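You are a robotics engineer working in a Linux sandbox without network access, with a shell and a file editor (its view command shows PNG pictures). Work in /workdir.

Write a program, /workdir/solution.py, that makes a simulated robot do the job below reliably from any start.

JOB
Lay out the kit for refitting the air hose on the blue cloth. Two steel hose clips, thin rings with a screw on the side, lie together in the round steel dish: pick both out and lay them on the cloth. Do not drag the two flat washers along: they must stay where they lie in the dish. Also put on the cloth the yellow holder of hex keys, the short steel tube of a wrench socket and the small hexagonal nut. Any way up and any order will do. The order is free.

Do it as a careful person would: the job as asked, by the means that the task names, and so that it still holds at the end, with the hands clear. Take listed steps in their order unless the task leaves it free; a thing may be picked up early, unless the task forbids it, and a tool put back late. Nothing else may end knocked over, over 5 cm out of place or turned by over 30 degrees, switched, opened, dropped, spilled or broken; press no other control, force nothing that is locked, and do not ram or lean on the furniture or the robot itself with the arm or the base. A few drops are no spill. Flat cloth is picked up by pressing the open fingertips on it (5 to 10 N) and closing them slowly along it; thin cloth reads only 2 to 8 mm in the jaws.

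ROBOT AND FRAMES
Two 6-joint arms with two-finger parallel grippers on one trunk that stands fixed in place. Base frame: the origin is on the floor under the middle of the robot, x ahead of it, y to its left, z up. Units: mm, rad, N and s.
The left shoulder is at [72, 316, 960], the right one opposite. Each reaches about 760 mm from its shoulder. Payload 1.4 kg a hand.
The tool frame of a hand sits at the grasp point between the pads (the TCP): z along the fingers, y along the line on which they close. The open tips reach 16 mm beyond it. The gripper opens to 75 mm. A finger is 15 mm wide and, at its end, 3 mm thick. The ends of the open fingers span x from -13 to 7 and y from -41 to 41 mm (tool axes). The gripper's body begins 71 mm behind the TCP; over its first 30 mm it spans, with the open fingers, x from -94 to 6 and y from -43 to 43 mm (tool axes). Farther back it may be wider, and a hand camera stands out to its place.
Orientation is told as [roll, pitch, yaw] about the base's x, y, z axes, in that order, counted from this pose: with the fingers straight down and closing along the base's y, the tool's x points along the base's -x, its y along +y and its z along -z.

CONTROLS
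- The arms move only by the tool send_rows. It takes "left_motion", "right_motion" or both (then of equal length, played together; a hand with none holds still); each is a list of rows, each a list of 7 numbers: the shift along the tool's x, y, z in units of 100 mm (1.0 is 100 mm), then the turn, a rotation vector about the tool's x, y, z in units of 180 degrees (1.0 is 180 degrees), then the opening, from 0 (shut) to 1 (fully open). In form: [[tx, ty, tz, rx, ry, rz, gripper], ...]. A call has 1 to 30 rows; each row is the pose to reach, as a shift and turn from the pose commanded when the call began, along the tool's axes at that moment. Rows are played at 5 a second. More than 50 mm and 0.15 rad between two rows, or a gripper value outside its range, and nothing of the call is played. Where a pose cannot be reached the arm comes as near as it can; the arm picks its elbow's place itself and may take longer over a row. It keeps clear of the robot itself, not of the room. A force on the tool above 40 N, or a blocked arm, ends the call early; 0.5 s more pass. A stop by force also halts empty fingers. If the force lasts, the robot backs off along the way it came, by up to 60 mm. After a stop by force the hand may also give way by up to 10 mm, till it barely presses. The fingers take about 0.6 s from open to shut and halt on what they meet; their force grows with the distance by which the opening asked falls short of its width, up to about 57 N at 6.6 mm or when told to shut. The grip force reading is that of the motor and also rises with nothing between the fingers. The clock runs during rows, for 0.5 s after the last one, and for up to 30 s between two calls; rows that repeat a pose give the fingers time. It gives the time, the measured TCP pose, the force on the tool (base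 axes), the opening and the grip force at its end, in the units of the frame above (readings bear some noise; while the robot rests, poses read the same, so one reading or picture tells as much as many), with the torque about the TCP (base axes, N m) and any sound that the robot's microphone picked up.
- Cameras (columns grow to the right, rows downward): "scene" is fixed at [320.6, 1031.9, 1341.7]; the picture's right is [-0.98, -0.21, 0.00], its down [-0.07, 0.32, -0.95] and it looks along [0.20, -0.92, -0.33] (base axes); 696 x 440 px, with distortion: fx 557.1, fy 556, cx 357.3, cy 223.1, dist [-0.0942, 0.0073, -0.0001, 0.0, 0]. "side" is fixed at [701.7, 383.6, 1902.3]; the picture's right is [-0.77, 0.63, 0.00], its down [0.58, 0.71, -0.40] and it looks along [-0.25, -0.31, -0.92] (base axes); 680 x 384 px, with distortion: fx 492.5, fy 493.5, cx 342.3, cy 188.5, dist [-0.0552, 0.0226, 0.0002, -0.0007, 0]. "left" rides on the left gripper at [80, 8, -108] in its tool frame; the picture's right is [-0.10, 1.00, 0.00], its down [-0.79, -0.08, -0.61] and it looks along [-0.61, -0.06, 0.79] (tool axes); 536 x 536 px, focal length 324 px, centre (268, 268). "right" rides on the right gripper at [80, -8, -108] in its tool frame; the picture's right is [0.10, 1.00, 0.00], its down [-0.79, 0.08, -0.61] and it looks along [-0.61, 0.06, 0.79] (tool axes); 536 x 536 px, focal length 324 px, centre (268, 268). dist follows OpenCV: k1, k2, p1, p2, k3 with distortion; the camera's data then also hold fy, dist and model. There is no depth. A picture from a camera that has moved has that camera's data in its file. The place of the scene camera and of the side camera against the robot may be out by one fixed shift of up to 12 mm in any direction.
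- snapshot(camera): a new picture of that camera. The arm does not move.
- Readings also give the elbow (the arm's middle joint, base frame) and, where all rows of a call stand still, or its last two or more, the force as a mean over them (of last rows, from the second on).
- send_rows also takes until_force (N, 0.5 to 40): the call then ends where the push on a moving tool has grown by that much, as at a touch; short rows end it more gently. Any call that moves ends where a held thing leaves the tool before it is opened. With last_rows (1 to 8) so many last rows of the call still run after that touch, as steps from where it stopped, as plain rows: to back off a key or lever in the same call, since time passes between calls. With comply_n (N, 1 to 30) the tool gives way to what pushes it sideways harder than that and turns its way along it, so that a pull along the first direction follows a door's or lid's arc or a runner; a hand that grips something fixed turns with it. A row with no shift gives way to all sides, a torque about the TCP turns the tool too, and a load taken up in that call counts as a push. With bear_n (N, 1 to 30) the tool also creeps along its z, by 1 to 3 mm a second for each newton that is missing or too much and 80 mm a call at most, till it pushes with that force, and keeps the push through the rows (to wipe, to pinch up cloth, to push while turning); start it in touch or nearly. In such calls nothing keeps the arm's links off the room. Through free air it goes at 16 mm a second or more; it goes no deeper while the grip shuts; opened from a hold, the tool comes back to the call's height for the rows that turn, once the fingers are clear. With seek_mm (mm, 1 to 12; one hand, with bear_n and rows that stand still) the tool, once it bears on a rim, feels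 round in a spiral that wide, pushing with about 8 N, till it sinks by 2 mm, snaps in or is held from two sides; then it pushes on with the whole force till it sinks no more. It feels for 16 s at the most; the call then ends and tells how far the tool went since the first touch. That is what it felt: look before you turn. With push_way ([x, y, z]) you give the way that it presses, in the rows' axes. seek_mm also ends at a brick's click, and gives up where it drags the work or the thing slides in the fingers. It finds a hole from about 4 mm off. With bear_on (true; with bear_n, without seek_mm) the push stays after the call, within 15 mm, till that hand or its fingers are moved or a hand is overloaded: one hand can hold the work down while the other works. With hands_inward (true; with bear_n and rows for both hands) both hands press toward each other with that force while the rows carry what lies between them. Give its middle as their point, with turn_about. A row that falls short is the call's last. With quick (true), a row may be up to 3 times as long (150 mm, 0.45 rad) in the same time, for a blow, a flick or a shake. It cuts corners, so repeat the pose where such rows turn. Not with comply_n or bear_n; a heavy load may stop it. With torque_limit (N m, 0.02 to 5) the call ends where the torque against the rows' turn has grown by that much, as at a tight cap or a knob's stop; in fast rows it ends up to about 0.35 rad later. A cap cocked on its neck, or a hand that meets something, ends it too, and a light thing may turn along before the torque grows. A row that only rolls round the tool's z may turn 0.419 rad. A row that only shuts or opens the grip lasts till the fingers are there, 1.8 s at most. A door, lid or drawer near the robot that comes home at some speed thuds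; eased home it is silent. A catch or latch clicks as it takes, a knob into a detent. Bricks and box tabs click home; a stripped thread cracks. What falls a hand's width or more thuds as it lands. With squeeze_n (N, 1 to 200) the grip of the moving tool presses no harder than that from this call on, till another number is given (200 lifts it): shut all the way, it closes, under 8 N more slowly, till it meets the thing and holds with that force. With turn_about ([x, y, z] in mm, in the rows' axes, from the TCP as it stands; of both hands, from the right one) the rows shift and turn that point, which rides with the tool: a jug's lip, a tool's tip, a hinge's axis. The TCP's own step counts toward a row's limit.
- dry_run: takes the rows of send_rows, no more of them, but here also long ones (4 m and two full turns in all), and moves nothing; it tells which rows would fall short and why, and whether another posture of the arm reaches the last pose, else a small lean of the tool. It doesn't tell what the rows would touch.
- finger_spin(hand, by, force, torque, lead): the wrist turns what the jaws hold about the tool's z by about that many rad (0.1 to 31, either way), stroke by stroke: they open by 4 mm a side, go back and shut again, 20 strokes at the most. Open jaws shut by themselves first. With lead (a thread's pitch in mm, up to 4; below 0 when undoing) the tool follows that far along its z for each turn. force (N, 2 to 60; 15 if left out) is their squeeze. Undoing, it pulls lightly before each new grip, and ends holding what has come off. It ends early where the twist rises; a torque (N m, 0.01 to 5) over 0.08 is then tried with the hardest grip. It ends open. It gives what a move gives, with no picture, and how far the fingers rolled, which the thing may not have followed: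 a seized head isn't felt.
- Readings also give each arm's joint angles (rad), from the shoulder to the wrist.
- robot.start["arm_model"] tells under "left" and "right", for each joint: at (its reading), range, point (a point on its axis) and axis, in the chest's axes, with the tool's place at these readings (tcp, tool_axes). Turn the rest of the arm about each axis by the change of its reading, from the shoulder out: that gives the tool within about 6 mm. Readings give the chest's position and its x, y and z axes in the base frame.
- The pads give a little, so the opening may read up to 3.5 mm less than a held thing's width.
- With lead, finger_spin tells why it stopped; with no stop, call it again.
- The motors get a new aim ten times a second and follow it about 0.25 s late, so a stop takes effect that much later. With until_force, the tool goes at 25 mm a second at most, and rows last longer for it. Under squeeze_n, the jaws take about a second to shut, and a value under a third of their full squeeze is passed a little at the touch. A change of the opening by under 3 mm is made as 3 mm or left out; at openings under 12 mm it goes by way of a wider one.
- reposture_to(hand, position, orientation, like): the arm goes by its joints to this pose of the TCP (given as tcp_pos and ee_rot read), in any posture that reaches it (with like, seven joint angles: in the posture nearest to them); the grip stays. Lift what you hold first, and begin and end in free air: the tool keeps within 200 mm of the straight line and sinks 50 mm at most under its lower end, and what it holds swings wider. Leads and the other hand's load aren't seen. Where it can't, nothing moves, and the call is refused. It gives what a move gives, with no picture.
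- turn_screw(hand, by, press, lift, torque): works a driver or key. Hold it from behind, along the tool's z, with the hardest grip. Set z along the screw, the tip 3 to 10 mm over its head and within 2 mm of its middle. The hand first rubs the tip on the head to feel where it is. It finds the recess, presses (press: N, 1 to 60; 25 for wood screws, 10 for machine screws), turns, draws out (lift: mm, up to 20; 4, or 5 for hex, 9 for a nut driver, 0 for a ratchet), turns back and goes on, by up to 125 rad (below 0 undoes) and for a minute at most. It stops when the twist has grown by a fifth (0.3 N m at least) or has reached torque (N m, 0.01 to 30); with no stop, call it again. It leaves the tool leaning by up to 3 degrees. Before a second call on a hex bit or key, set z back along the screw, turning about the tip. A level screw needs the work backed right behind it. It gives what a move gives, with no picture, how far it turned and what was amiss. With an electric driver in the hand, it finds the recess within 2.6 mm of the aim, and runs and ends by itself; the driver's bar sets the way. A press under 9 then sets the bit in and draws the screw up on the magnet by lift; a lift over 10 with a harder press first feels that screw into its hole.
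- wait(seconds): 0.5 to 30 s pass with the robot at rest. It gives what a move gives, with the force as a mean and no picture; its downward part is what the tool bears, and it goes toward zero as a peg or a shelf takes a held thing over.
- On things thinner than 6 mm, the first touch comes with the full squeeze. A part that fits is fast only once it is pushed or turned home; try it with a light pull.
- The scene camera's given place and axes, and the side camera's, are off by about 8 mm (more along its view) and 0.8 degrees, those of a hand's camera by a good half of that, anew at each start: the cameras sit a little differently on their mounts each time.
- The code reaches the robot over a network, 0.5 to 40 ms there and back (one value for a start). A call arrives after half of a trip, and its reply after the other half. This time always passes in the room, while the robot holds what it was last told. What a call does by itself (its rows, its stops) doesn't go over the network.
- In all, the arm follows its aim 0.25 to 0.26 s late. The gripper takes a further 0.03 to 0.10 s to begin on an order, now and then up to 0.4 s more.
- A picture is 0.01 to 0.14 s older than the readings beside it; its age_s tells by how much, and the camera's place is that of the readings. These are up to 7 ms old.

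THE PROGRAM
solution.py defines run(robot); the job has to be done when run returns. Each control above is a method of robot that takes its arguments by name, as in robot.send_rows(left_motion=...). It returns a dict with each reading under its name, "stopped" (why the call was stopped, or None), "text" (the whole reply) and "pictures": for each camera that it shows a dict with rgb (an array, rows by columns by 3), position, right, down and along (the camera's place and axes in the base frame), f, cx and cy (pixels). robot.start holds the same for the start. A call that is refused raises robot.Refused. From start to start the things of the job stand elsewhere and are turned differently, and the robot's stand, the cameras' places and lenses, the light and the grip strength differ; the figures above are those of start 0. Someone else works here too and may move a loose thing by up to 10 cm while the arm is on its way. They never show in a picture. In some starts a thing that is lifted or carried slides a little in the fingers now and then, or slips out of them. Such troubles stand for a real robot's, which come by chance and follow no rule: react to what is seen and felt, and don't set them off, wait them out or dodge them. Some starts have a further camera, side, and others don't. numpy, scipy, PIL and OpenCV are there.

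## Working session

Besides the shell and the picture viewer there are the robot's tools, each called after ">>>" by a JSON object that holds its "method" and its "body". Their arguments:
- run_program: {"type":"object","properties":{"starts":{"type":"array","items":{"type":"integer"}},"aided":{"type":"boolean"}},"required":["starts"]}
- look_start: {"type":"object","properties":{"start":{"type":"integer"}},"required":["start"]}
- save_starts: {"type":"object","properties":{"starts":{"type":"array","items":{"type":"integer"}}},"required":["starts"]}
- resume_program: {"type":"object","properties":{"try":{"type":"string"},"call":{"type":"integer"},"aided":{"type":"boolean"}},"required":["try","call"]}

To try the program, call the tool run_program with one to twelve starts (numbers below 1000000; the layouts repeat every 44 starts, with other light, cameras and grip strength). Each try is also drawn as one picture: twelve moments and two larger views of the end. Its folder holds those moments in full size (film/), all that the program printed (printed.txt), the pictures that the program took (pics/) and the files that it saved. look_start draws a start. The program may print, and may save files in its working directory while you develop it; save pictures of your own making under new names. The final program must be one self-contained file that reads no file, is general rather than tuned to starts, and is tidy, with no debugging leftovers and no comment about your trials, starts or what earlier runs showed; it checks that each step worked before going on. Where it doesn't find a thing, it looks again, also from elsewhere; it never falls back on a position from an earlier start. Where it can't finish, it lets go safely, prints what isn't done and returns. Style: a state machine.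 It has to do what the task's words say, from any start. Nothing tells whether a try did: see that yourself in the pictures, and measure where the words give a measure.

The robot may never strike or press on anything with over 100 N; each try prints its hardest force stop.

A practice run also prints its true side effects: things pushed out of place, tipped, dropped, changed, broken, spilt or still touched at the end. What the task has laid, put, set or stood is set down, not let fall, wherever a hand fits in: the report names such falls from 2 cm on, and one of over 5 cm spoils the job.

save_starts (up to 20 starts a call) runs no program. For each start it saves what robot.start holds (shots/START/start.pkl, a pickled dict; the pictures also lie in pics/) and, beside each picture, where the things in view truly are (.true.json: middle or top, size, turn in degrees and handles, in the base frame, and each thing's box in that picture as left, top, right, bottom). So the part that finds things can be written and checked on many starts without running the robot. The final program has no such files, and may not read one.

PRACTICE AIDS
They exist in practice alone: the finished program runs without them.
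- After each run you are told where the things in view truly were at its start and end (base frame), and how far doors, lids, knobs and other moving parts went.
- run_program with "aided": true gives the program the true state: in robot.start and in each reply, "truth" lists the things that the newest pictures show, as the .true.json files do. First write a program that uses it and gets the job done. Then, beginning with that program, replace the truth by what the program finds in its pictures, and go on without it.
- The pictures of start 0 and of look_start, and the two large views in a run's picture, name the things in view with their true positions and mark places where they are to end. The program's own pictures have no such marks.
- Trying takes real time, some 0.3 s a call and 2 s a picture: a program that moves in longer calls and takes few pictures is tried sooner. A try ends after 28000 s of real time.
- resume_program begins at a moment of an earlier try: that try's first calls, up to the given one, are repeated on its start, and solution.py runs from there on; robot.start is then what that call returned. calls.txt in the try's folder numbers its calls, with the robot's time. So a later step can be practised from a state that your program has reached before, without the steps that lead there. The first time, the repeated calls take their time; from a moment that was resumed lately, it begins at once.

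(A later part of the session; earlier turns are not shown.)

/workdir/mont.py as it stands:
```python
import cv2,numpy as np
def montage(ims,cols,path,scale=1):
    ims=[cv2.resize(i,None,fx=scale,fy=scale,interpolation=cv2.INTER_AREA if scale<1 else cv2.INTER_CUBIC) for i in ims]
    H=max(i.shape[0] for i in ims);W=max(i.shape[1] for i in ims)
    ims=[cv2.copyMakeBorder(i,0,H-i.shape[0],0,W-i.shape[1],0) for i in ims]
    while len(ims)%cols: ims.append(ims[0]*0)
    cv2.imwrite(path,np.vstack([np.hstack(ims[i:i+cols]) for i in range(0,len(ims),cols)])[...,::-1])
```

```bash
cd /workdir && for r in runs/036_*; do echo == $r; grep -v '^\[' $r/printed.txt | tail -5; done; python3 tr.py '036_*' | cut -c1-400 | head -120
```

```text
== runs/036_start171
== runs/036_start215
036_start171 FIND_CLOTH[4] c(653,49) FIND_DISH[38] 
  Holder/r[53] p11.7 d f-0 w35.6 f4 c(654,50) 
  Clip/l[99] p7.0 d f-2 w2.6 f-0 c(655,50) 
  Clip/l[148] p12.5 d f-2 w3.6 f-0 c(657,52) 
  Socket/l[201] p8.8 d f2 w17.2 f-1 c(656,50) 
  Nut/l[248] p10.7RELAY d f-2 w15.2 f-1 c(657,52) 
  Nut/l[296] p11.0 d f-4 d f-0 w15.2 f-1 c(657,46) 
  fin[366] t=422.5
036_start215 FIND_CLOTH[4] c(654,48) FIND_DISH[38] 
  Holder/r[53] p11.7 d f25 RETREAT[66] 
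  Holder/r[70] p13.2 tra-Ho.48[76] RETREAT[76] 
  Holder/r[80] p14.7 d f-1 w35.5 f-0 c(657,49) 
  Clip/l[128] p7.9 d f-1 w3.6 f-1 c(657,50) 
  Clip/l[176] p12.2 d f-1 w3.6 f-0 c(659,51) 
  Socket/l[228] p10.4 d f-2 d f0 w17.5 f-1 c(658,48) 
  Nut/l[296] p10.7RELAY d f1 w15.1 f-1 c(660,50) 
  Nut/l[342] p21.1 d f-2 w15.4 f1 c(660,51) 
  fin[393] t=447.3
```

View /workdir/runs/036_start171/film.png

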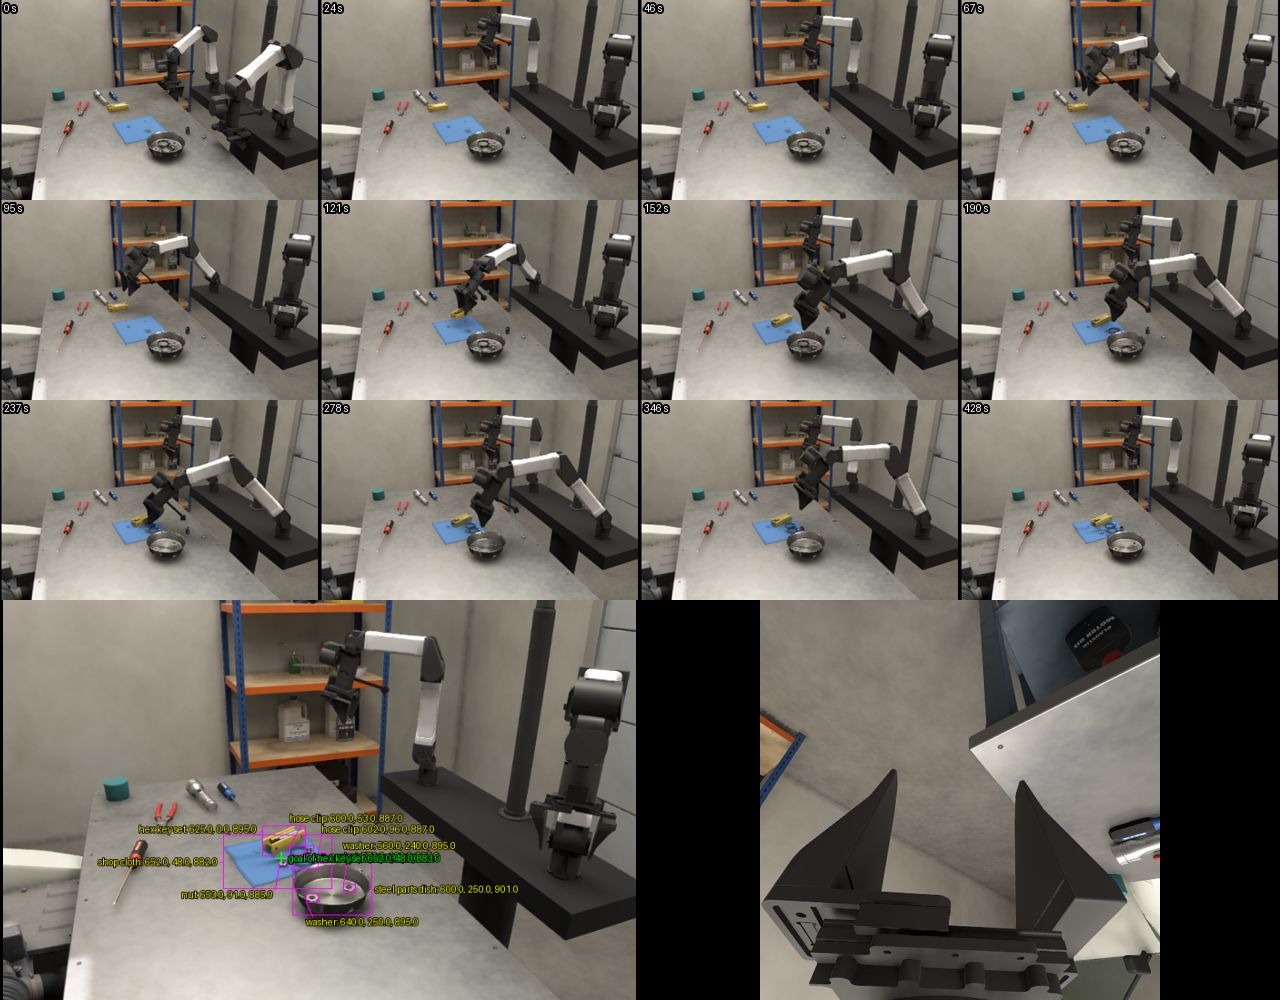

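```bash
cd /workdir && for r in runs/036_*; do echo == $r; grep -n -i -E 'not done|laid out|done' $r/printed.txt | cut -c1-200 | tail -4; done; cat tr.py; sed -n 1,73p src/x_log.py
```

```text
== runs/036_start171
== runs/036_start215
import sys,re,glob
def short(f):
    out=[];cur=''
    for l in open(f+'/trace.txt'):
        m=re.match(r'\[(\d+)\] +(.*)',l)
        if not m: out.append('!'+l.strip()[:150]); continue
        n,t=m.groups(); w=t.split()
        if w[0]=='==':
            s=w[1]
            if s=='prepare': out.append(f'\n  {w[2]}/{w[3][0]}[{n}]')
            elif s in('retreat','put_back','find_cloth','find_dish'): out.append(s.upper()+f'[{n}]')
            elif s=='descend': out.append('d')
            elif s=='finish': out.append(f'\n  fin[{n}] {w[-1]}')
        elif w[0] in('recognise','track') and w[1]=='False': out.append(f'{w[0][:3]}-{w[2][:2]}{w[3][2:]}[{n}]')
        elif w[0]=='STOP': out.append('STOP:'+t[t.find(':')+1:][:28]+f'[{n}]')
        elif w[0]=='leaning': out.append(f'LEAN{w[1][2:]}t{w[-3]}[{n}]')
        elif w[0] in('DROP','ANCHOR'): out.append(w[0]+f'[{n}]')
        elif w[0]=='plan': out.append('p'+w[1]+(w[2] if w[2].isupper() else ''))
        elif w[0]=='feel': out.append('f'+('' if w[1]=='True' else 'FAIL')+'%.0f'%float(t[t.rfind('[')+1:-1].split()[2]))
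        elif w[0]=='width' and cur=='grip': out.append('w'+w[1])
        elif w[0]=='cloth' and cur in('check_cloth','find_cloth') and w[1]!='None': x=t[t.find('[')+1:].split(); out.append('c(%.0f,%.0f)'%(float(x[0]),float(x[1])))
        elif w[0] in('Traceback',): out.append(t[:100])
        if w[0]=='==': cur=w[1]
    return ' '.join(out)
for a in sys.argv[1:]:
    for f in sorted(glob.glob("runs/"+a)): print(f[5:],short(f) if glob.glob(f+"/trace.txt") else "no trace")


import pickle, time, traceback
class Logged:
    def __init__(s, robot):
        s.r = robot; s.start = robot.start; s.Refused = robot.Refused; s.log = []; s.tag = 'start'; s.last = {}; s.job = None; s.note('start', {}, robot.start)
    def note(s, name, kw, rep):
        d = {k: v for k, v in rep.items() if k not in ('text', 'pictures')}
        if name != 'snapshot': s.last = dict(d); s.last.pop('truth', None)
        d = {**s.last, **d}
        d['pictures'] = {c: {**p, 'rgb': cv2.imencode('.png', p['rgb'])[1]} for c, p in rep.get('pictures', {}).items()} if name != 'start' else {}
        d['call'] = name; d['kw'] = kw; d['tag'] = s.tag; d['text'] = rep.get('text', '')
        if s.job and s.job.target is not None: d['target'] = (type(s.job.target).__name__, s.job.target.foot, s.job.target.yaw, s.job.dish and s.job.dish.foot)
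        if s.job: d['cal'] = {a.side: (a.errors.copy(), a.camera_shift.copy(), a.white.copy()) for a in s.job.arms}
        s.log.append(d)
    def __getattr__(s, name):
        f = getattr(s.r, name)
        def g(**kw):
            rep = f(**kw); s.note(name, kw, rep); return rep
        return g
_LOG = []; _R = [None]
np.set_printoptions(precision=1, suppress=True, linewidth=200)
def _say(*a): _LOG.append(f'[{len(_R[0].log)-1}] ' + ' '.join(str(x) for x in a))
def _t(t): return 'None' if t is None else f'{type(t).__name__} s{t.score:.2f} {t.foot} y{np.degrees(t.yaw):.0f}' + ('' if t.upright else ' LYING')
def _p(p): return np.r_[p[:3], np.degrees(p[3:])]
def _wrap(cls, name, after):
    f = getattr(cls, name)
    def g(self, *a, **k):
        r = f(self, *a, **k); after(self, r, *a, **k); return r
    g.__name__ = name; setattr(cls, name, g)
def _state(name):
    f = getattr(Job, name)
    def g(self):
        _R[0].tag = name; _say('==', name, self.item.kind.__name__ if self.item else '', self.arm.side if self.arm else '', f't={_R[0].last.get("t")}')
        try: r = f(self)
        except Exception: _say(traceback.format_exc()); raise
        if name == 'prepare' and r.__name__ == 'approach': _say('   plan', round(self.plan.cost, 1), 'DRAG' if self.plan.drag else 'RELAY' * int(cloth_margin(self.cloth, self.plan.spot[None]) < 0), 'out', way_out(self.item.seen, self.walls(self.item)), 'grip', self.plan.grip.offset, np.degrees(self.plan.grip[1:]), 'spot', _p(self.plan.spot))
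        if name == 'find_cloth': _say('   cloth', self.cloth, [(a.errors[:3], np.degrees(a.errors[3:]), a.camera_shift) for a in self.arms])
        if name in ('grip', 'lift', 'carry', 'set_down', 'drag'): _say('   width', self.arm.width, 'pose', _p(self.arm.pose), 'stopped', self.arm.reading.get("stopped"))
        if name == 'check_cloth': _say('   cloth', self.cloth, [round(cloth_margin(self.cloth, i.seen.outline())) for i in self.items if i.seen])
        return r
    g.__name__ = name; setattr(Job, name, g)
for _n in STATES: _state(_n)
_last = [None]
def _found(cls):
    f = cls.__dict__['find'].__func__
    def g(c, *a, **k): _last[0] = f(c, *a, **k); return _last[0]
    cls.find = classmethod(g)
_found(Thing); _found(Holder)
_wrap(Job, 'track', lambda s, r, *a: _say('   track', r, _t(_last[0]), 'miss', (grip_pose(s.arm, s.target, s.plan.grip) - s.arm.pose)[:3] @ turn(UP * s.plan.grip.yaw)))
_wrap(Job, 'recognise', lambda s, r, *a, **k: _say('   recognise', r, _t(_last[0])))
def _leaning(c, views, feet, support, f=Clip.find_leaning):
    r = f(views, feet, support); _say('   leaning', f's{r.score:.2f}', r.place, 'tilt', round(np.degrees(np.arccos(r.rest.tilt[2, 2]))), 'y', round(np.degrees(r.yaw))); return r
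Clip.find_leaning = classmethod(_leaning)
_wrap(Job, 'sightings', lambda s, r, *a, **k: _say('   sightings', '; '.join(_t(t) for t in r[:4])))
_wrap(Job, 'inspect_dish', lambda s, r, *a, **k: _say('   dish', bool(r), _t(s.dish), 'washers', [(w.place - s.dish.place)[:2].round() for w in s.washers]))
_wrap(Arm, 'ease_off', lambda s, r: _say('   eased', _p(s.pose)))
_wrap(Arm, 'feel_down', lambda s, r, place, **k: _say('   feel', r, 'at', s.pose[:3] - place[:3]))
_wrap(Job, 'descend', lambda s, r: _say('   after touch miss', (s.grip_pose() - s.arm.pose)[:3] @ turn(UP * s.plan.grip.yaw)))
def _played(s, r, *a, **k):
    _R[0].log[-1].update(pose=s.pose, aim=s.aim, side=s.side)
    if not r: _say('   STOP', s.reading.get('stopped'))
_wrap(Arm, 'play', _played)
_wrap(Arm, 'anchor', lambda s, r: _say('   ANCHOR', s.adrift, _p(s.pose)))
_wrap(Job, '__init__', lambda s, r, robot: setattr(robot, 'job', s))
_run = run
def run(robot):
    _R[0] = robot = Logged(robot); del _LOG[:]; t0 = time.process_time()
    try: _run(robot)
    except Exception: _say(traceback.format_exc()); print(traceback.format_exc()[-600:])
    finally:
        _say('cpu', time.process_time() - t0)
        pickle.dump(robot.log, open('log.pkl', 'wb')); open('trace.txt', 'w').write('\n'.join(_LOG) + '\n')
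```

```bash
cd /workdir && cat src/h_job.py
```

```text
# The job

KIT = (Holder, Clip, Clip, Socket, Nut)
MAX_PICKS, MAX_SEARCHES = 7, 5
CLOSE, WIDE, FARTHEST = 220.0, 320.0, 560.0  # from a camera to what it looks at
SIDES = (-0.8, 0.8, 0.0)
STUDY_REACH, LEANING_SURE = 63.0, 0.35
EXPECTED = 0.7  # the share of a sure match that is enough for a thing that was seen there before


class Item:
    """One piece of the kit, and what is known of it."""

    def __init__(self, kind):
        self.kind = kind
        self.seen = None
        self.last_place = None
        self.leads, self.failed_yaws = [], []
        self.picks = self.searches = 0
        self.missed = self.upset = self.dropped = False

    def lose(self, place):
        self.seen, self.last_place, self.leads, self.searches = None, place, [place], 0


class Job:
    """The state machine: each state is a method that returns the next one."""

    def __init__(self, robot):
        self.robot = robot
        self.arms = [Arm(robot, "left"), Arm(robot, "right")]
        self.arm = None
        self.views, self.surveys = [], 0
        self.cloth = self.dish = self.dish_arm = None
        self.washers, self.first_washers = [], []
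        self.items = [Item(kind) for kind in KIT]
        self.item = self.plan = self.target = self.held_at = self.eye = None
        self.corrections, self.felt, self.skid = 0, False, np.zeros(3)

    # What is known of the bench

    def others(self, *items):
        things = [self.dish, *self.washers, *(other.seen for other in self.items if other not in items)]
        return [thing for thing in things if thing]

    def walls(self, *items):
        return [wall for thing in self.others(*items) for wall in thing.walls()]

    def clips_near(self, place, reach):
        return [item for item in self.items if item.kind is Clip and item.seen and norm((item.seen.place - place)[:2]) < reach]

    def in_dish(self, place):
        return self.dish is not None and self.dish.holds(place)

    def at_dish(self, place):
        return self.dish is not None and norm((place - self.dish.place)[:2]) < Dish.radius + Clip.radius

    def support(self, place):
        """The point of the dish's floor, the cloth or the bench under a place."""
        if self.in_dish(place):
            return np.r_[place[:2], self.dish.floor[2]]
        return np.r_[place[:2], BENCH_Z + CLOTH_TOP * (cloth_margin(self.cloth, place[None]) > 0)]

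    def laid(self, item):
        return item.seen is not None and cloth_margin(self.cloth, item.seen.outline()) > 2

    # Looking

    def use(self, arm):
        if self.arm not in (None, arm):
            self.arm.park()
        self.arm = arm

    def snapshot(self):
        return View(self.arm, self.robot.snapshot(camera=self.arm.side)["pictures"][self.arm.side])

    def look_at(self, place, distance, swing=0.0, lean=rad(20), arm=None):
        self.use(arm or min(self.arms, key=lambda arm: norm((place - arm.base)[:2]) - 30 * (arm is self.arm)))
        self.arm.opening = FULL_OPENING
        self.arm.travel(self.arm.view_pose(place, distance, lean, swing))
        return self.snapshot()

    def sweep(self):
        """Pictures of the whole bench from both hands, from other places each time."""
        aside = rad((0, 18, -18)[self.surveys % 3])
        self.surveys += 1
        self.views = []
        for arm in self.arms:
            for radius, lean, bearings in ((380, 20, (38, -2, -42)), (580, 30, (-35, -2, 30))):
                for bearing in rad(bearings) * arm.outward + aside:
                    place = np.r_[(arm.base + heading(bearing) * radius)[:2], BENCH_Z]
                    self.views.append(self.look_at(place, WIDE + 10, -aside, rad(lean), arm))

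    def explained(self, thing, view, others):
        """Whether a match is really one of the other things."""
        for other in others:
            apart = norm((thing.place - other.place)[:2])
            if isinstance(other, Dish) and isinstance(thing, (Clip, Washer)):
                continue
            if apart < 0.55 * (thing.radius + other.radius) or isinstance(other, Dish) and apart < other.radius:
                return True
            if thing.radius < 20 and sight_gap(thing.place, view.place - thing.place, other.walls()) < 0:
                return True
        return False

    def sightings(self, kind, views, others, any_rest=False, feet=None):
        """Places at which the views show something like that kind of thing, the likeliest first."""
        found = []
        for view in views:
            hinted = [self.support(view.on_plane(pixel, BENCH_Z + kind.rests[0].middle)) for pixel in kind.hints(view)]
            for foot in hinted if feet is None else feet:
                in_reach = min(norm(foot - arm.base) for arm in self.arms) < FINGERTIP_REACH + kind.radius
                if in_reach and foot[0] > BENCH_FRONT and norm(foot - view.place) < FARTHEST:
                    thing = kind.find(view, foot, kind.reach if feet is None else 8, rests=None if any_rest else kind.rests[:1])
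                    if thing.score > 0.6 * kind.sure and not self.explained(thing, view, others):
                        around = view.project(thing.place + heading(ANY_YAW) * (thing.radius + 22))
                        found.append((thing.score - 0.5 * sample(view.busy, around).mean() * (feet is None), thing))
        distinct = []
        for _, thing in sorted(found, key=lambda entry: -entry[0]):
            if all(norm((thing.place - other.place)[:2]) > 1.1 * kind.radius for other in distinct):
                distinct.append(thing)
        return distinct

    def inspect_dish(self, place, arm=None, swing=0.0):
        """Looks closely at the dish, and finds its washers. Returns the view, or None if the dish is not there."""
        view = self.look_at(place, CLOSE, swing, arm=arm)
        dish = Dish.find(view, np.r_[place[:2], BENCH_Z], 30, 14)
        likeliest = self.sightings(Washer, [view], [], feet=dish.floor_points())[:2]
        found = [washer for washer in likeliest if washer.score > washer.sure]
        shift = dish.place - (self.dish or dish).place
        if dish.score < Dish.sure * (EXPECTED if self.dish and norm(shift[:2]) < 12 else 1 if found else 1.3):
            return None
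        for item in self.items:
            if item.seen and self.in_dish(item.seen.place):
                item.seen = item.seen.moved(shift)
        known = [washer.moved(shift) for washer in self.washers]
        self.dish, self.washers = dish, max(found, known, key=len)
        return view

    def revisit_dish(self, arm=None, swing=0.0):
        """The same for the known dish, which may have been moved."""
        view = self.inspect_dish(self.dish.floor, arm, swing)
        if view is None:
            for lead in self.sightings(Dish, [self.look_at(self.dish.floor, WIDE, arm=arm)], [])[:2]:
                if view is None and norm(lead.place - self.dish.place) < 130:
                    view = self.inspect_dish(lead.foot, arm, swing)
        return view

    def confirm(self, item, place, arm=None):
        """Looks closely at a place, from other sides if the sight is blocked, and notes the item if it is there."""
        on_its_way = self.at_dish(place) or cloth_margin(self.cloth, place[None]) > -80
        may_lean = item.kind is Clip and item.upset and on_its_way
        if not self.in_dish(place):
            for swing in reversed(SIDES):
                view = self.look_at(place, CLOSE, swing, arm=arm)
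                if self.recognise(item, view, place):
                    return True
                if sight_gap(place, view.place - place, self.walls(item)) > 10:
                    break
            return may_lean and self.study(item, place, arm)
        if may_lean:
            return self.study(item, place, arm)
        offset = place - self.dish.floor
        view = self.revisit_dish(arm)
        return view is not None and self.recognise(item, view, self.dish.floor + offset)

    def study(self, item, place, arm):
        """Looks from three sides for a clip in the dish or near a place, however it leans, and for a twin nearby."""
        if self.at_dish(place):
            looks = [(view, self.dish.place) for swing in SIDES if (view := self.revisit_dish(arm, swing))]
            views = [view.without([self.dish, *self.washers], self.dish.place - seen_at) for view, seen_at in looks]
            place, rim = self.dish.floor if self.in_dish(place) else place, self.dish.rim_points()
        else:
            views, rim = [self.look_at(place, CLOSE, swing, arm=arm) for swing in SIDES], []
        around = [place + [x, y, 0] for x, y in grid(STUDY_REACH, 4) if np.hypot(x, y) < STUDY_REACH]
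        feet = np.array([*map(self.support, around), *rim])
        twins = [other for other in self.clips_near(place, STUDY_REACH + 8) if other is not item]
        rings, matches = [], []
        while len(views) > 1 and len(rings) <= len(twins) and len(matches) < 3:
            ring = Clip.find_leaning([view.without(matches) for view in views], feet, self.support)
            if ring.score < LEANING_SURE - 0.01 * max(0, item.searches - 2):
                break
            if all(norm(ring.place - other.place) > 7 for other in rings):
                rings.append(ring)
            matches.append(ring)
        if len(rings) > len(twins):
            clips = sorted([item, *twins], key=self.items.index)
        else:
            clips = [twins[0] if ring.lies_like(twins[0].seen) else item for ring in rings]
        for clip, ring in zip(clips, sorted(rings, key=lambda ring: -ring.score - ring.top / 250)):
            clip.seen, clip.upset = ring, True
        for clip in clips:
            if clip.seen.steepness < 0.7:
                clip.seen.find_screw(views[-1], self.walls(clip))
        return item in clips

    def recognise(self, item, view, place):
        """Notes the item as seen if one view shows it near a place. One view is not enough for a tilted clip."""
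        any_rest = item.kind is not Clip and (item.picks or item.searches > 1)
        reach = 10 if self.in_dish(place) else 22
        thing = item.kind.find(view, self.support(place), reach, rests=None if any_rest else item.kind.rests[:1])
        if thing.score < thing.sure * (EXPECTED if item.seen else 1) or self.explained(thing, view, self.others(item)):
            return False
        if item.kind is Clip:
            thing.find_screw(view, self.walls(item))
        item.seen = thing
        return True

    def track(self, depth):
        """Finds the target again from where the hand is; False if it has gone."""
        view, old = self.snapshot(), self.target
        foot, reach = old.foot, 14
        leaning = isinstance(old, Clip) and not old.upright
        if (self.at_dish if leaning else self.in_dish)(self.item.seen.place):
            from_dish = self.item.seen.foot - self.dish.foot
            foot, reach, depth = Dish.find(view, foot - from_dish, reach, depth).foot + from_dish, 6, 0
        new = old.moved(foot - old.foot) if leaning else old.find(view, foot, reach, depth, [old.rest])
        if new.score < EXPECTED * old.sure or not new.lies_like(old):
            return False
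        self.target, self.eye = old.moved(new.place - old.place), view.place
        return True

    def plan_with(self, arms):
        """A holder out of reach is drawn nearer. A hemmed-in clip may brush its twin, or is taken across its ring."""
        def planned():
            return best_plan(arms, item.seen, self.cloth, walls, self.arms, item.failed_yaws)

        item, walls = self.item, self.walls(self.item)
        plan = planned()
        if item.kind is Holder and (plan is None or item.missed and plan.grip.roll):
            plan = best_drag(arms, item.seen, self.cloth, walls) or plan
        if item.kind is Clip and plan is None:
            walls = self.walls(*self.clips_near(item.seen.place, 2 * Clip.ring))
            if (plan := planned()) is None:
                item.seen = SpannedClip(**vars(item.seen))
                plan = planned()
        return plan

    def grip_pose(self, height=0.0):
        return grip_pose(self.arm, self.target, self.plan.grip) + [0, 0, height, 0, 0, 0]

    def holding(self):
        least, most = self.target.held_width
        return least < self.arm.width < most and self.arm.squeeze > GENTLE_SQUEEZE / 2

    def lower(self, place):
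        """Lowers the held item until it rests; a touch well above the surface has to be felt twice."""
        resting = place + UP * (self.held_at[2] - self.target.foot[2])
        for _ in range(2):
            self.arm.feel_down(resting, patience=2.5, deepest=resting[2] - place[2] + 18)
            if not self.holding() or self.arm.pose[2] < resting[2] + 10:
                break
        if self.arm.pose[2] < place[2] + 3 * TOUCH_GAP:
            self.arm.ease_off()

    def withdraw(self):
        self.arm.rise(36)
        self.arm.travel(backed_off(self.arm.aim, 60))

    # The states

    def start(self):
        for arm in self.arms:
            arm.shift([-8, 0, 110])
            arm.park()
        return self.find_cloth

    def find_cloth(self):
        """Surveys the bench, and calibrates cameras and arms on the fingertips and the cloth."""
        self.sweep()
        for arm in self.arms:
            own = [view for view in self.views if view.arm is arm]
            tips, clearness = find_fingertips(own)
            if clearness < 0.35:
                return self.find_cloth if self.surveys < 3 else self.finish
            arm.white, arm.camera_shift = white_point(own), camera_shift(own[0], tips)
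            for view in own:
                view.locate()
        self.cloth = calibrate(self.arms, self.views)
        if self.cloth is not None:
            middle = np.r_[self.cloth[:2], BENCH_Z]
            for arm in reversed(self.arms):
                if norm(middle - arm.base) < 800:
                    self.views += [self.look_at(middle, distance, 0.0, rad(25), arm) for distance in (WIDE + 10, 250)]
            self.cloth = calibrate(self.arms, self.views)
        if self.cloth is None:
            return self.find_cloth if self.surveys < 3 else self.finish
        return self.find_dish

    def find_dish(self):
        for lead in self.sightings(Dish, self.views, [])[:3]:
            view = self.inspect_dish(lead.foot)
            if view:
                self.first_washers = [washer.foot - self.dish.foot for washer in self.washers]
                self.dish_arm = self.arm
                rings = self.sightings(Clip, [view], self.washers, feet=self.dish.floor_points())[:2]
                rings.sort(key=lambda ring: norm(ring.place[:2] - self.cloth[:2]))
                for item, ring in zip([item for item in self.items if item.kind is Clip], rings):
                    item.leads = [ring.foot]
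                return self.choose
        if self.surveys >= 3:
            return self.choose
        self.sweep()
        return self.find_dish

    def choose(self):
        """Takes up the next item: first those to be found, then those that have yet to be set down on the cloth."""
        for item in self.items:
            if item.seen is None and item.searches <= MAX_SEARCHES:
                self.item = item
                return self.search
        for item in self.items:
            if item.seen and (item.dropped or not self.laid(item)) and item.picks < MAX_PICKS:
                self.item = item
                if plan := self.plan_with(self.arms):
                    self.use(plan.arm)
                    return self.prepare
        return self.finish

    def search(self):
        """Follows up the leads to an item; without any, looks for new ones, first nearby and then everywhere."""
        item = self.item
        if item.leads:
            self.confirm(item, item.leads.pop(0))
            return self.choose
        item.searches += 1
        if item.searches > MAX_SEARCHES:
            return self.choose
        if item.last_place is not None and item.searches <= 2:
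            swings = (0,) if item.searches == 1 else (-0.7, 0.7)
            views = [self.look_at(item.last_place, WIDE, swing) for swing in swings]
        else:
            if item.searches > 1:
                self.sweep()
            views = self.views
        found = self.sightings(item.kind, views, self.others(item), any_rest=item.picks > 0 or item.searches > 1)
        found = [thing for thing in found[:3] if not self.in_dish(thing.foot)]
        item.leads, item.upset = [thing.foot for thing in found], True
        if item.kind is Clip and self.dish:
            item.leads.insert(sum(thing.score > 1.3 * thing.sure for thing in found[:1]), self.dish.floor)
        return self.search

    def prepare(self):
        """Sees the item afresh with the hand that is to take it, and plans the move."""
        item = self.item
        item.picks, item.dropped = item.picks + 1, False
        if not self.confirm(item, item.seen.foot, self.arm):
            item.lose(item.seen.foot)
            return self.choose
        self.plan = self.plan_with([self.arm])
        self.target, self.corrections, self.felt, self.skid = item.seen, 0, False, np.zeros(3)
        return self.approach if self.plan else self.choose

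    def approach(self):
        """Turns the hand as planned, well short of the item, and looks again."""
        self.arm.opening = 0.0 if self.plan.drag else self.target.opening
        pose = self.arm.within_reach(backed_off(self.grip_pose(HOVER), 55), rad(28))
        return self.hover if self.arm.travel(pose) and self.track(16) else self.retreat

    def hover(self):
        """Brings the open fingers over the item, until a new picture agrees."""
        self.corrections += 1
        pose = self.grip_pose(HOVER) + 0.7 * self.arm.lag()
        if self.corrections > 5 or not (self.arm.travel(pose, step=10) and self.track(0 if self.felt else 8)):
            return self.retreat
        return self.descend if norm((self.grip_pose() - self.arm.pose)[:2]) < 8 else self.hover

    def descend(self):
        """Feels for the surface beside the item. Its height tells how far off the item really was in the last picture.

        If the fingertips end up out of place, they go up again and allow for their skid the next time.
        """
        arm, expected = self.arm, self.grip_pose()
        aloft = self.plan.grip.offset[2] > 0 and not self.plan.drag
        touched = arm.feel_down(expected[:3] - self.skid, patience=6, deepest=0 if aloft else 20)
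        if not (touched or aloft) or arm.pose[2] - expected[2] > self.target.depth_error:
            return self.retreat
        if self.plan.drag:
            return self.drag
        if not aloft:
            sight = self.target.place - self.eye
            self.target, self.felt = self.target.moved(sight * (arm.pose[2] - expected[2]) / sight[2]), True
        along, across, _ = (self.grip_pose() - arm.pose)[:3] @ turn(UP * expected[3])
        if abs(along) < self.target.slack and abs(across) < self.target.opening / 4:
            return self.grip
        self.skid[:2] += 0.7 * (arm.pose - expected)[:2]
        arm.rise(30)
        return self.hover

    def drag(self):
        """Draws the item nearer under the shut fingertips; it is then looked for anew."""
        shift = (self.plan.spot - grip_pose(self.arm, self.item.seen, self.plan.grip))[:3]
        self.arm.shift(shift - UP * 4, step=8)
        self.target, self.item.missed = self.target.moved(shift), False
        return self.retreat

    def grip(self):
        """Shuts the fingers; their opening and force tell whether they hold the item."""
        arm = self.arm
        if cloth_margin(self.cloth, arm.pose[None]) > -self.target.opening / 2 and not self.plan.grip.roll:
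            arm.ease_off()
        arm.shut()
        self.held_at = arm.pose
        self.target = self.target.gripped(self.held_at[3])
        self.item.missed = not self.holding()
        return self.put_back if self.item.missed else self.lift

    def lift(self):
        aside = 1.6 * way_out(self.item.seen, self.walls(self.item))
        return self.carry if self.arm.rise(CARRY_HEIGHTS[0], aside) and self.holding() else self.put_back

    def carry(self):
        arm = self.arm
        spot = self.plan.spot + np.r_[UP * (self.held_at[2] - self.target.foot[2]), 0, 0, 0]
        path = carry_path(arm, self.target, self.held_at, spot, self.walls(self.item))
        path[:, 2] += max(0.0, arm.lag()[2])
        return self.set_down if arm.travel(*path, step=15) and self.holding() else self.put_back

    def set_down(self):
        self.lower(self.plan.spot[:3])
        return self.let_go

    def put_back(self):
        """After a mishap: whatever the fingers still hold is lowered before they open."""
        self.item.upset = True
        self.item.failed_yaws += [self.plan.grip.yaw] * self.item.missed
        if self.holding():
            self.lower(self.support(self.arm.pose[:3]))
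        elif not self.item.missed:
            self.item.dropped = True
        return self.let_go

    def let_go(self):
        pose = self.arm.pose
        self.arm.set_opening(self.target.opening)
        self.item.lose(self.support(riding(self.target.place[None], self.held_at, pose[None])[0, 0]))
        self.withdraw()
        return self.check_cloth

    def retreat(self):
        """Takes the empty hand away from an item that is not where, or as, it was expected."""
        self.item.upset = True
        self.item.failed_yaws.append(self.plan.grip.yaw)
        self.item.lose(self.support(self.target.place))
        self.withdraw()
        return self.choose

    def check_cloth(self):
        """Looks at the cloth and at all that should lie on it."""
        laid = [item for item in self.items if self.laid(item)]
        view = self.look_at(np.r_[self.cloth[:2], BENCH_Z], 280)
        self.cloth = refit_cloth(view, self.cloth)
        for item in laid:
            if not self.recognise(item, view, item.seen.foot):
                item.lose(item.seen.foot)
        return self.choose

    def finish(self):
        """Checks that the washers still lie where they did."""
        unseen = self.first_washers
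        for swing in reversed(SIDES):
            if unseen and (view := self.revisit_dish(self.dish_arm, swing)):
                unseen = [at for at in unseen if Washer.find(view, self.dish.foot + at, 8).score < 0.8 * Washer.sure]
        if unseen:
            print("Not done: a washer is not seen where it lay in the dish.")
        return self.report

    def abort(self):
        """After a fault: sets down whatever the hand holds, and raises the hand."""
        if self.target:
            if self.holding():
                self.lower(self.support(self.arm.pose[:3]))
                self.arm.set_opening(self.target.opening)
            self.withdraw()
        return self.report

    def report(self):
        """Takes the hands away and tells what is not done."""
        self.use(None)
        if self.cloth is None:
            print("Not done: the cloth was not found, so nothing was moved.")
            return None
        for item in self.items:
            if not self.laid(item):
                print(f"Not done: a {item.kind.name}", "is not on the cloth." if item.seen else "was not found.")
        return None


def follow(state):
    while state:
        state = state()


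def run(robot):
    job = Job(robot)
    try:
        follow(job.start)
    except Exception as fault:
        print(f"The job was broken off: {fault!r}")
        follow(job.abort)
```

```bash
cd /workdir && wc -c runs/036_*/printed.txt; grep -n -E '^\[(5[3-9]|6[0-9]|7[0-9]|8[0-9]|9[0-5])\]' runs/036_start215/trace.txt | cut -c1-220; cat pv.py
```

```text
0 runs/036_start171/printed.txt
0 runs/036_start215/printed.txt
0 total
35:[53] == prepare Holder right t=89.2
36:[55]    recognise True Holder s0.46 [ 704.9 -187.5  880. ] y6
37:[55]    plan 11.7  out [0. 0. 0.] grip [-10.  -1.   0.] [ 5.5 50.   0. ] spot [628.9  -4.8 882.   27.4  50.    0. ]
38:[55] == approach Holder right t=93.3
39:[57]    track True Holder s0.66 [ 720.7 -185.6  869. ] y185 miss [ 59.1   1.  -82.4]
40:[57] == hover Holder right t=95.1
41:[59]    track True Holder s0.79 [ 706.1 -191.9  877.4] y4 miss [-16.3  -7.3 -50.4]
42:[59] == hover Holder right t=97.5
43:[61]    track True Holder s0.87 [ 709.7 -191.6  877.7] y4 miss [  5.8  -1.4 -30.8]
44:[61] == descend Holder right t=98.7
45:[66]    feel True at [-0.7 -0.6 24.8]
46:[66]    after touch miss [  0.7   0.6 -24.8]
47:[66] == retreat Holder right t=102.4
48:[68] == choose Holder right t=105.8
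49:[68] == search Holder right t=105.8
50:[70]    recognise True Holder s0.43 [ 705.2 -190.3  880. ] y6
51:[70] == choose Holder right t=107.0
52:[70] == prepare Holder right t=107.0
53:[72]    recognise True Holder s0.43 [ 704.9 -189.7  880. ] y186
54:[72]    plan 13.2  out [0. 0. 0.] grip [-9.9 -1.   0. ] [365.8  50.    0. ] spot [628.9  -4.8 882.   27.4  50.    0. ]
55:[72] == approach Holder right t=109.0
56:[74]    track True Holder s0.64 [ 720.8 -185.1  868.6] y185 miss [ 59.    3.4 -82.3]
57:[74] == hover Holder right t=110.8
58:[76]    track False Holder s0.48 [ 681.9 -194.   878.8] y4 miss [ -0.1  -0.7 -57.9]
59:[76] == retreat Holder right t=113.2
60:[78] == choose Holder right t=116.5
61:[78] == search Holder right t=116.5
62:[80]    recognise True Holder s0.40 [ 705.4 -191.1  880. ] y5
63:[80] == choose Holder right t=117.7
64:[80] == prepare Holder right t=117.7
65:[82]    recognise True Holder s0.45 [ 705.2 -190.7  880. ] y5
66:[82]    plan 14.7  out [0. 0. 0.] grip [-10.   -0.9   0. ] [ 5.3 50.   0. ] spot [628.9  -4.8 882.   27.4  50.    0. ]
67:[82] == approach Holder right t=119.7
68:[84]    track True Holder s0.63 [ 717.6 -185.3  871. ] y5 miss [ 54.2   5.8 -81.9]
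69:[84] == hover Holder right t=121.5
70:[86]    track True Holder s0.79 [ 705.6 -190.2  877.8] y4 miss [-13.   -3.4 -49.6]
71:[86] == hover Holder right t=123.9
72:[88]    track True Holder s0.88 [ 709.2 -190.7  877.8] y4 miss [  6.4  -1.5 -30.2]
73:[88] == descend Holder right t=125.1
import sys,glob,cv2,json,numpy as np
from mont import montage
d='runs/'+sys.argv[1]; a,b=int(sys.argv[2]),int(sys.argv[3]); ims=[]
for f in sorted(glob.glob(d+'/pics/*.png')):
    n=int(f.split('/')[-1][:3])
    if a<=n<=b and ('left' in f or 'right' in f):
        j=json.load(open(f[:-3]+'json')); p=np.array(j['position']); r=np.array(j['along'])*0.9-np.array(j['down'])*0.35
        print(f[-13:-4].strip('/'),np.round(p+r*(880-p[2])/r[2])[:2],end='; ')
        im=cv2.imread(f)[:360,60:480,::-1].copy(); cv2.putText(im,str(n),(4,22),0,0.8,(255,255,0),2); ims.append(im)
if len(sys.argv)>4: montage(ims,int(sys.argv[4]),'mine/m.png',min(1.0,3.6/int(sys.argv[4])))
```

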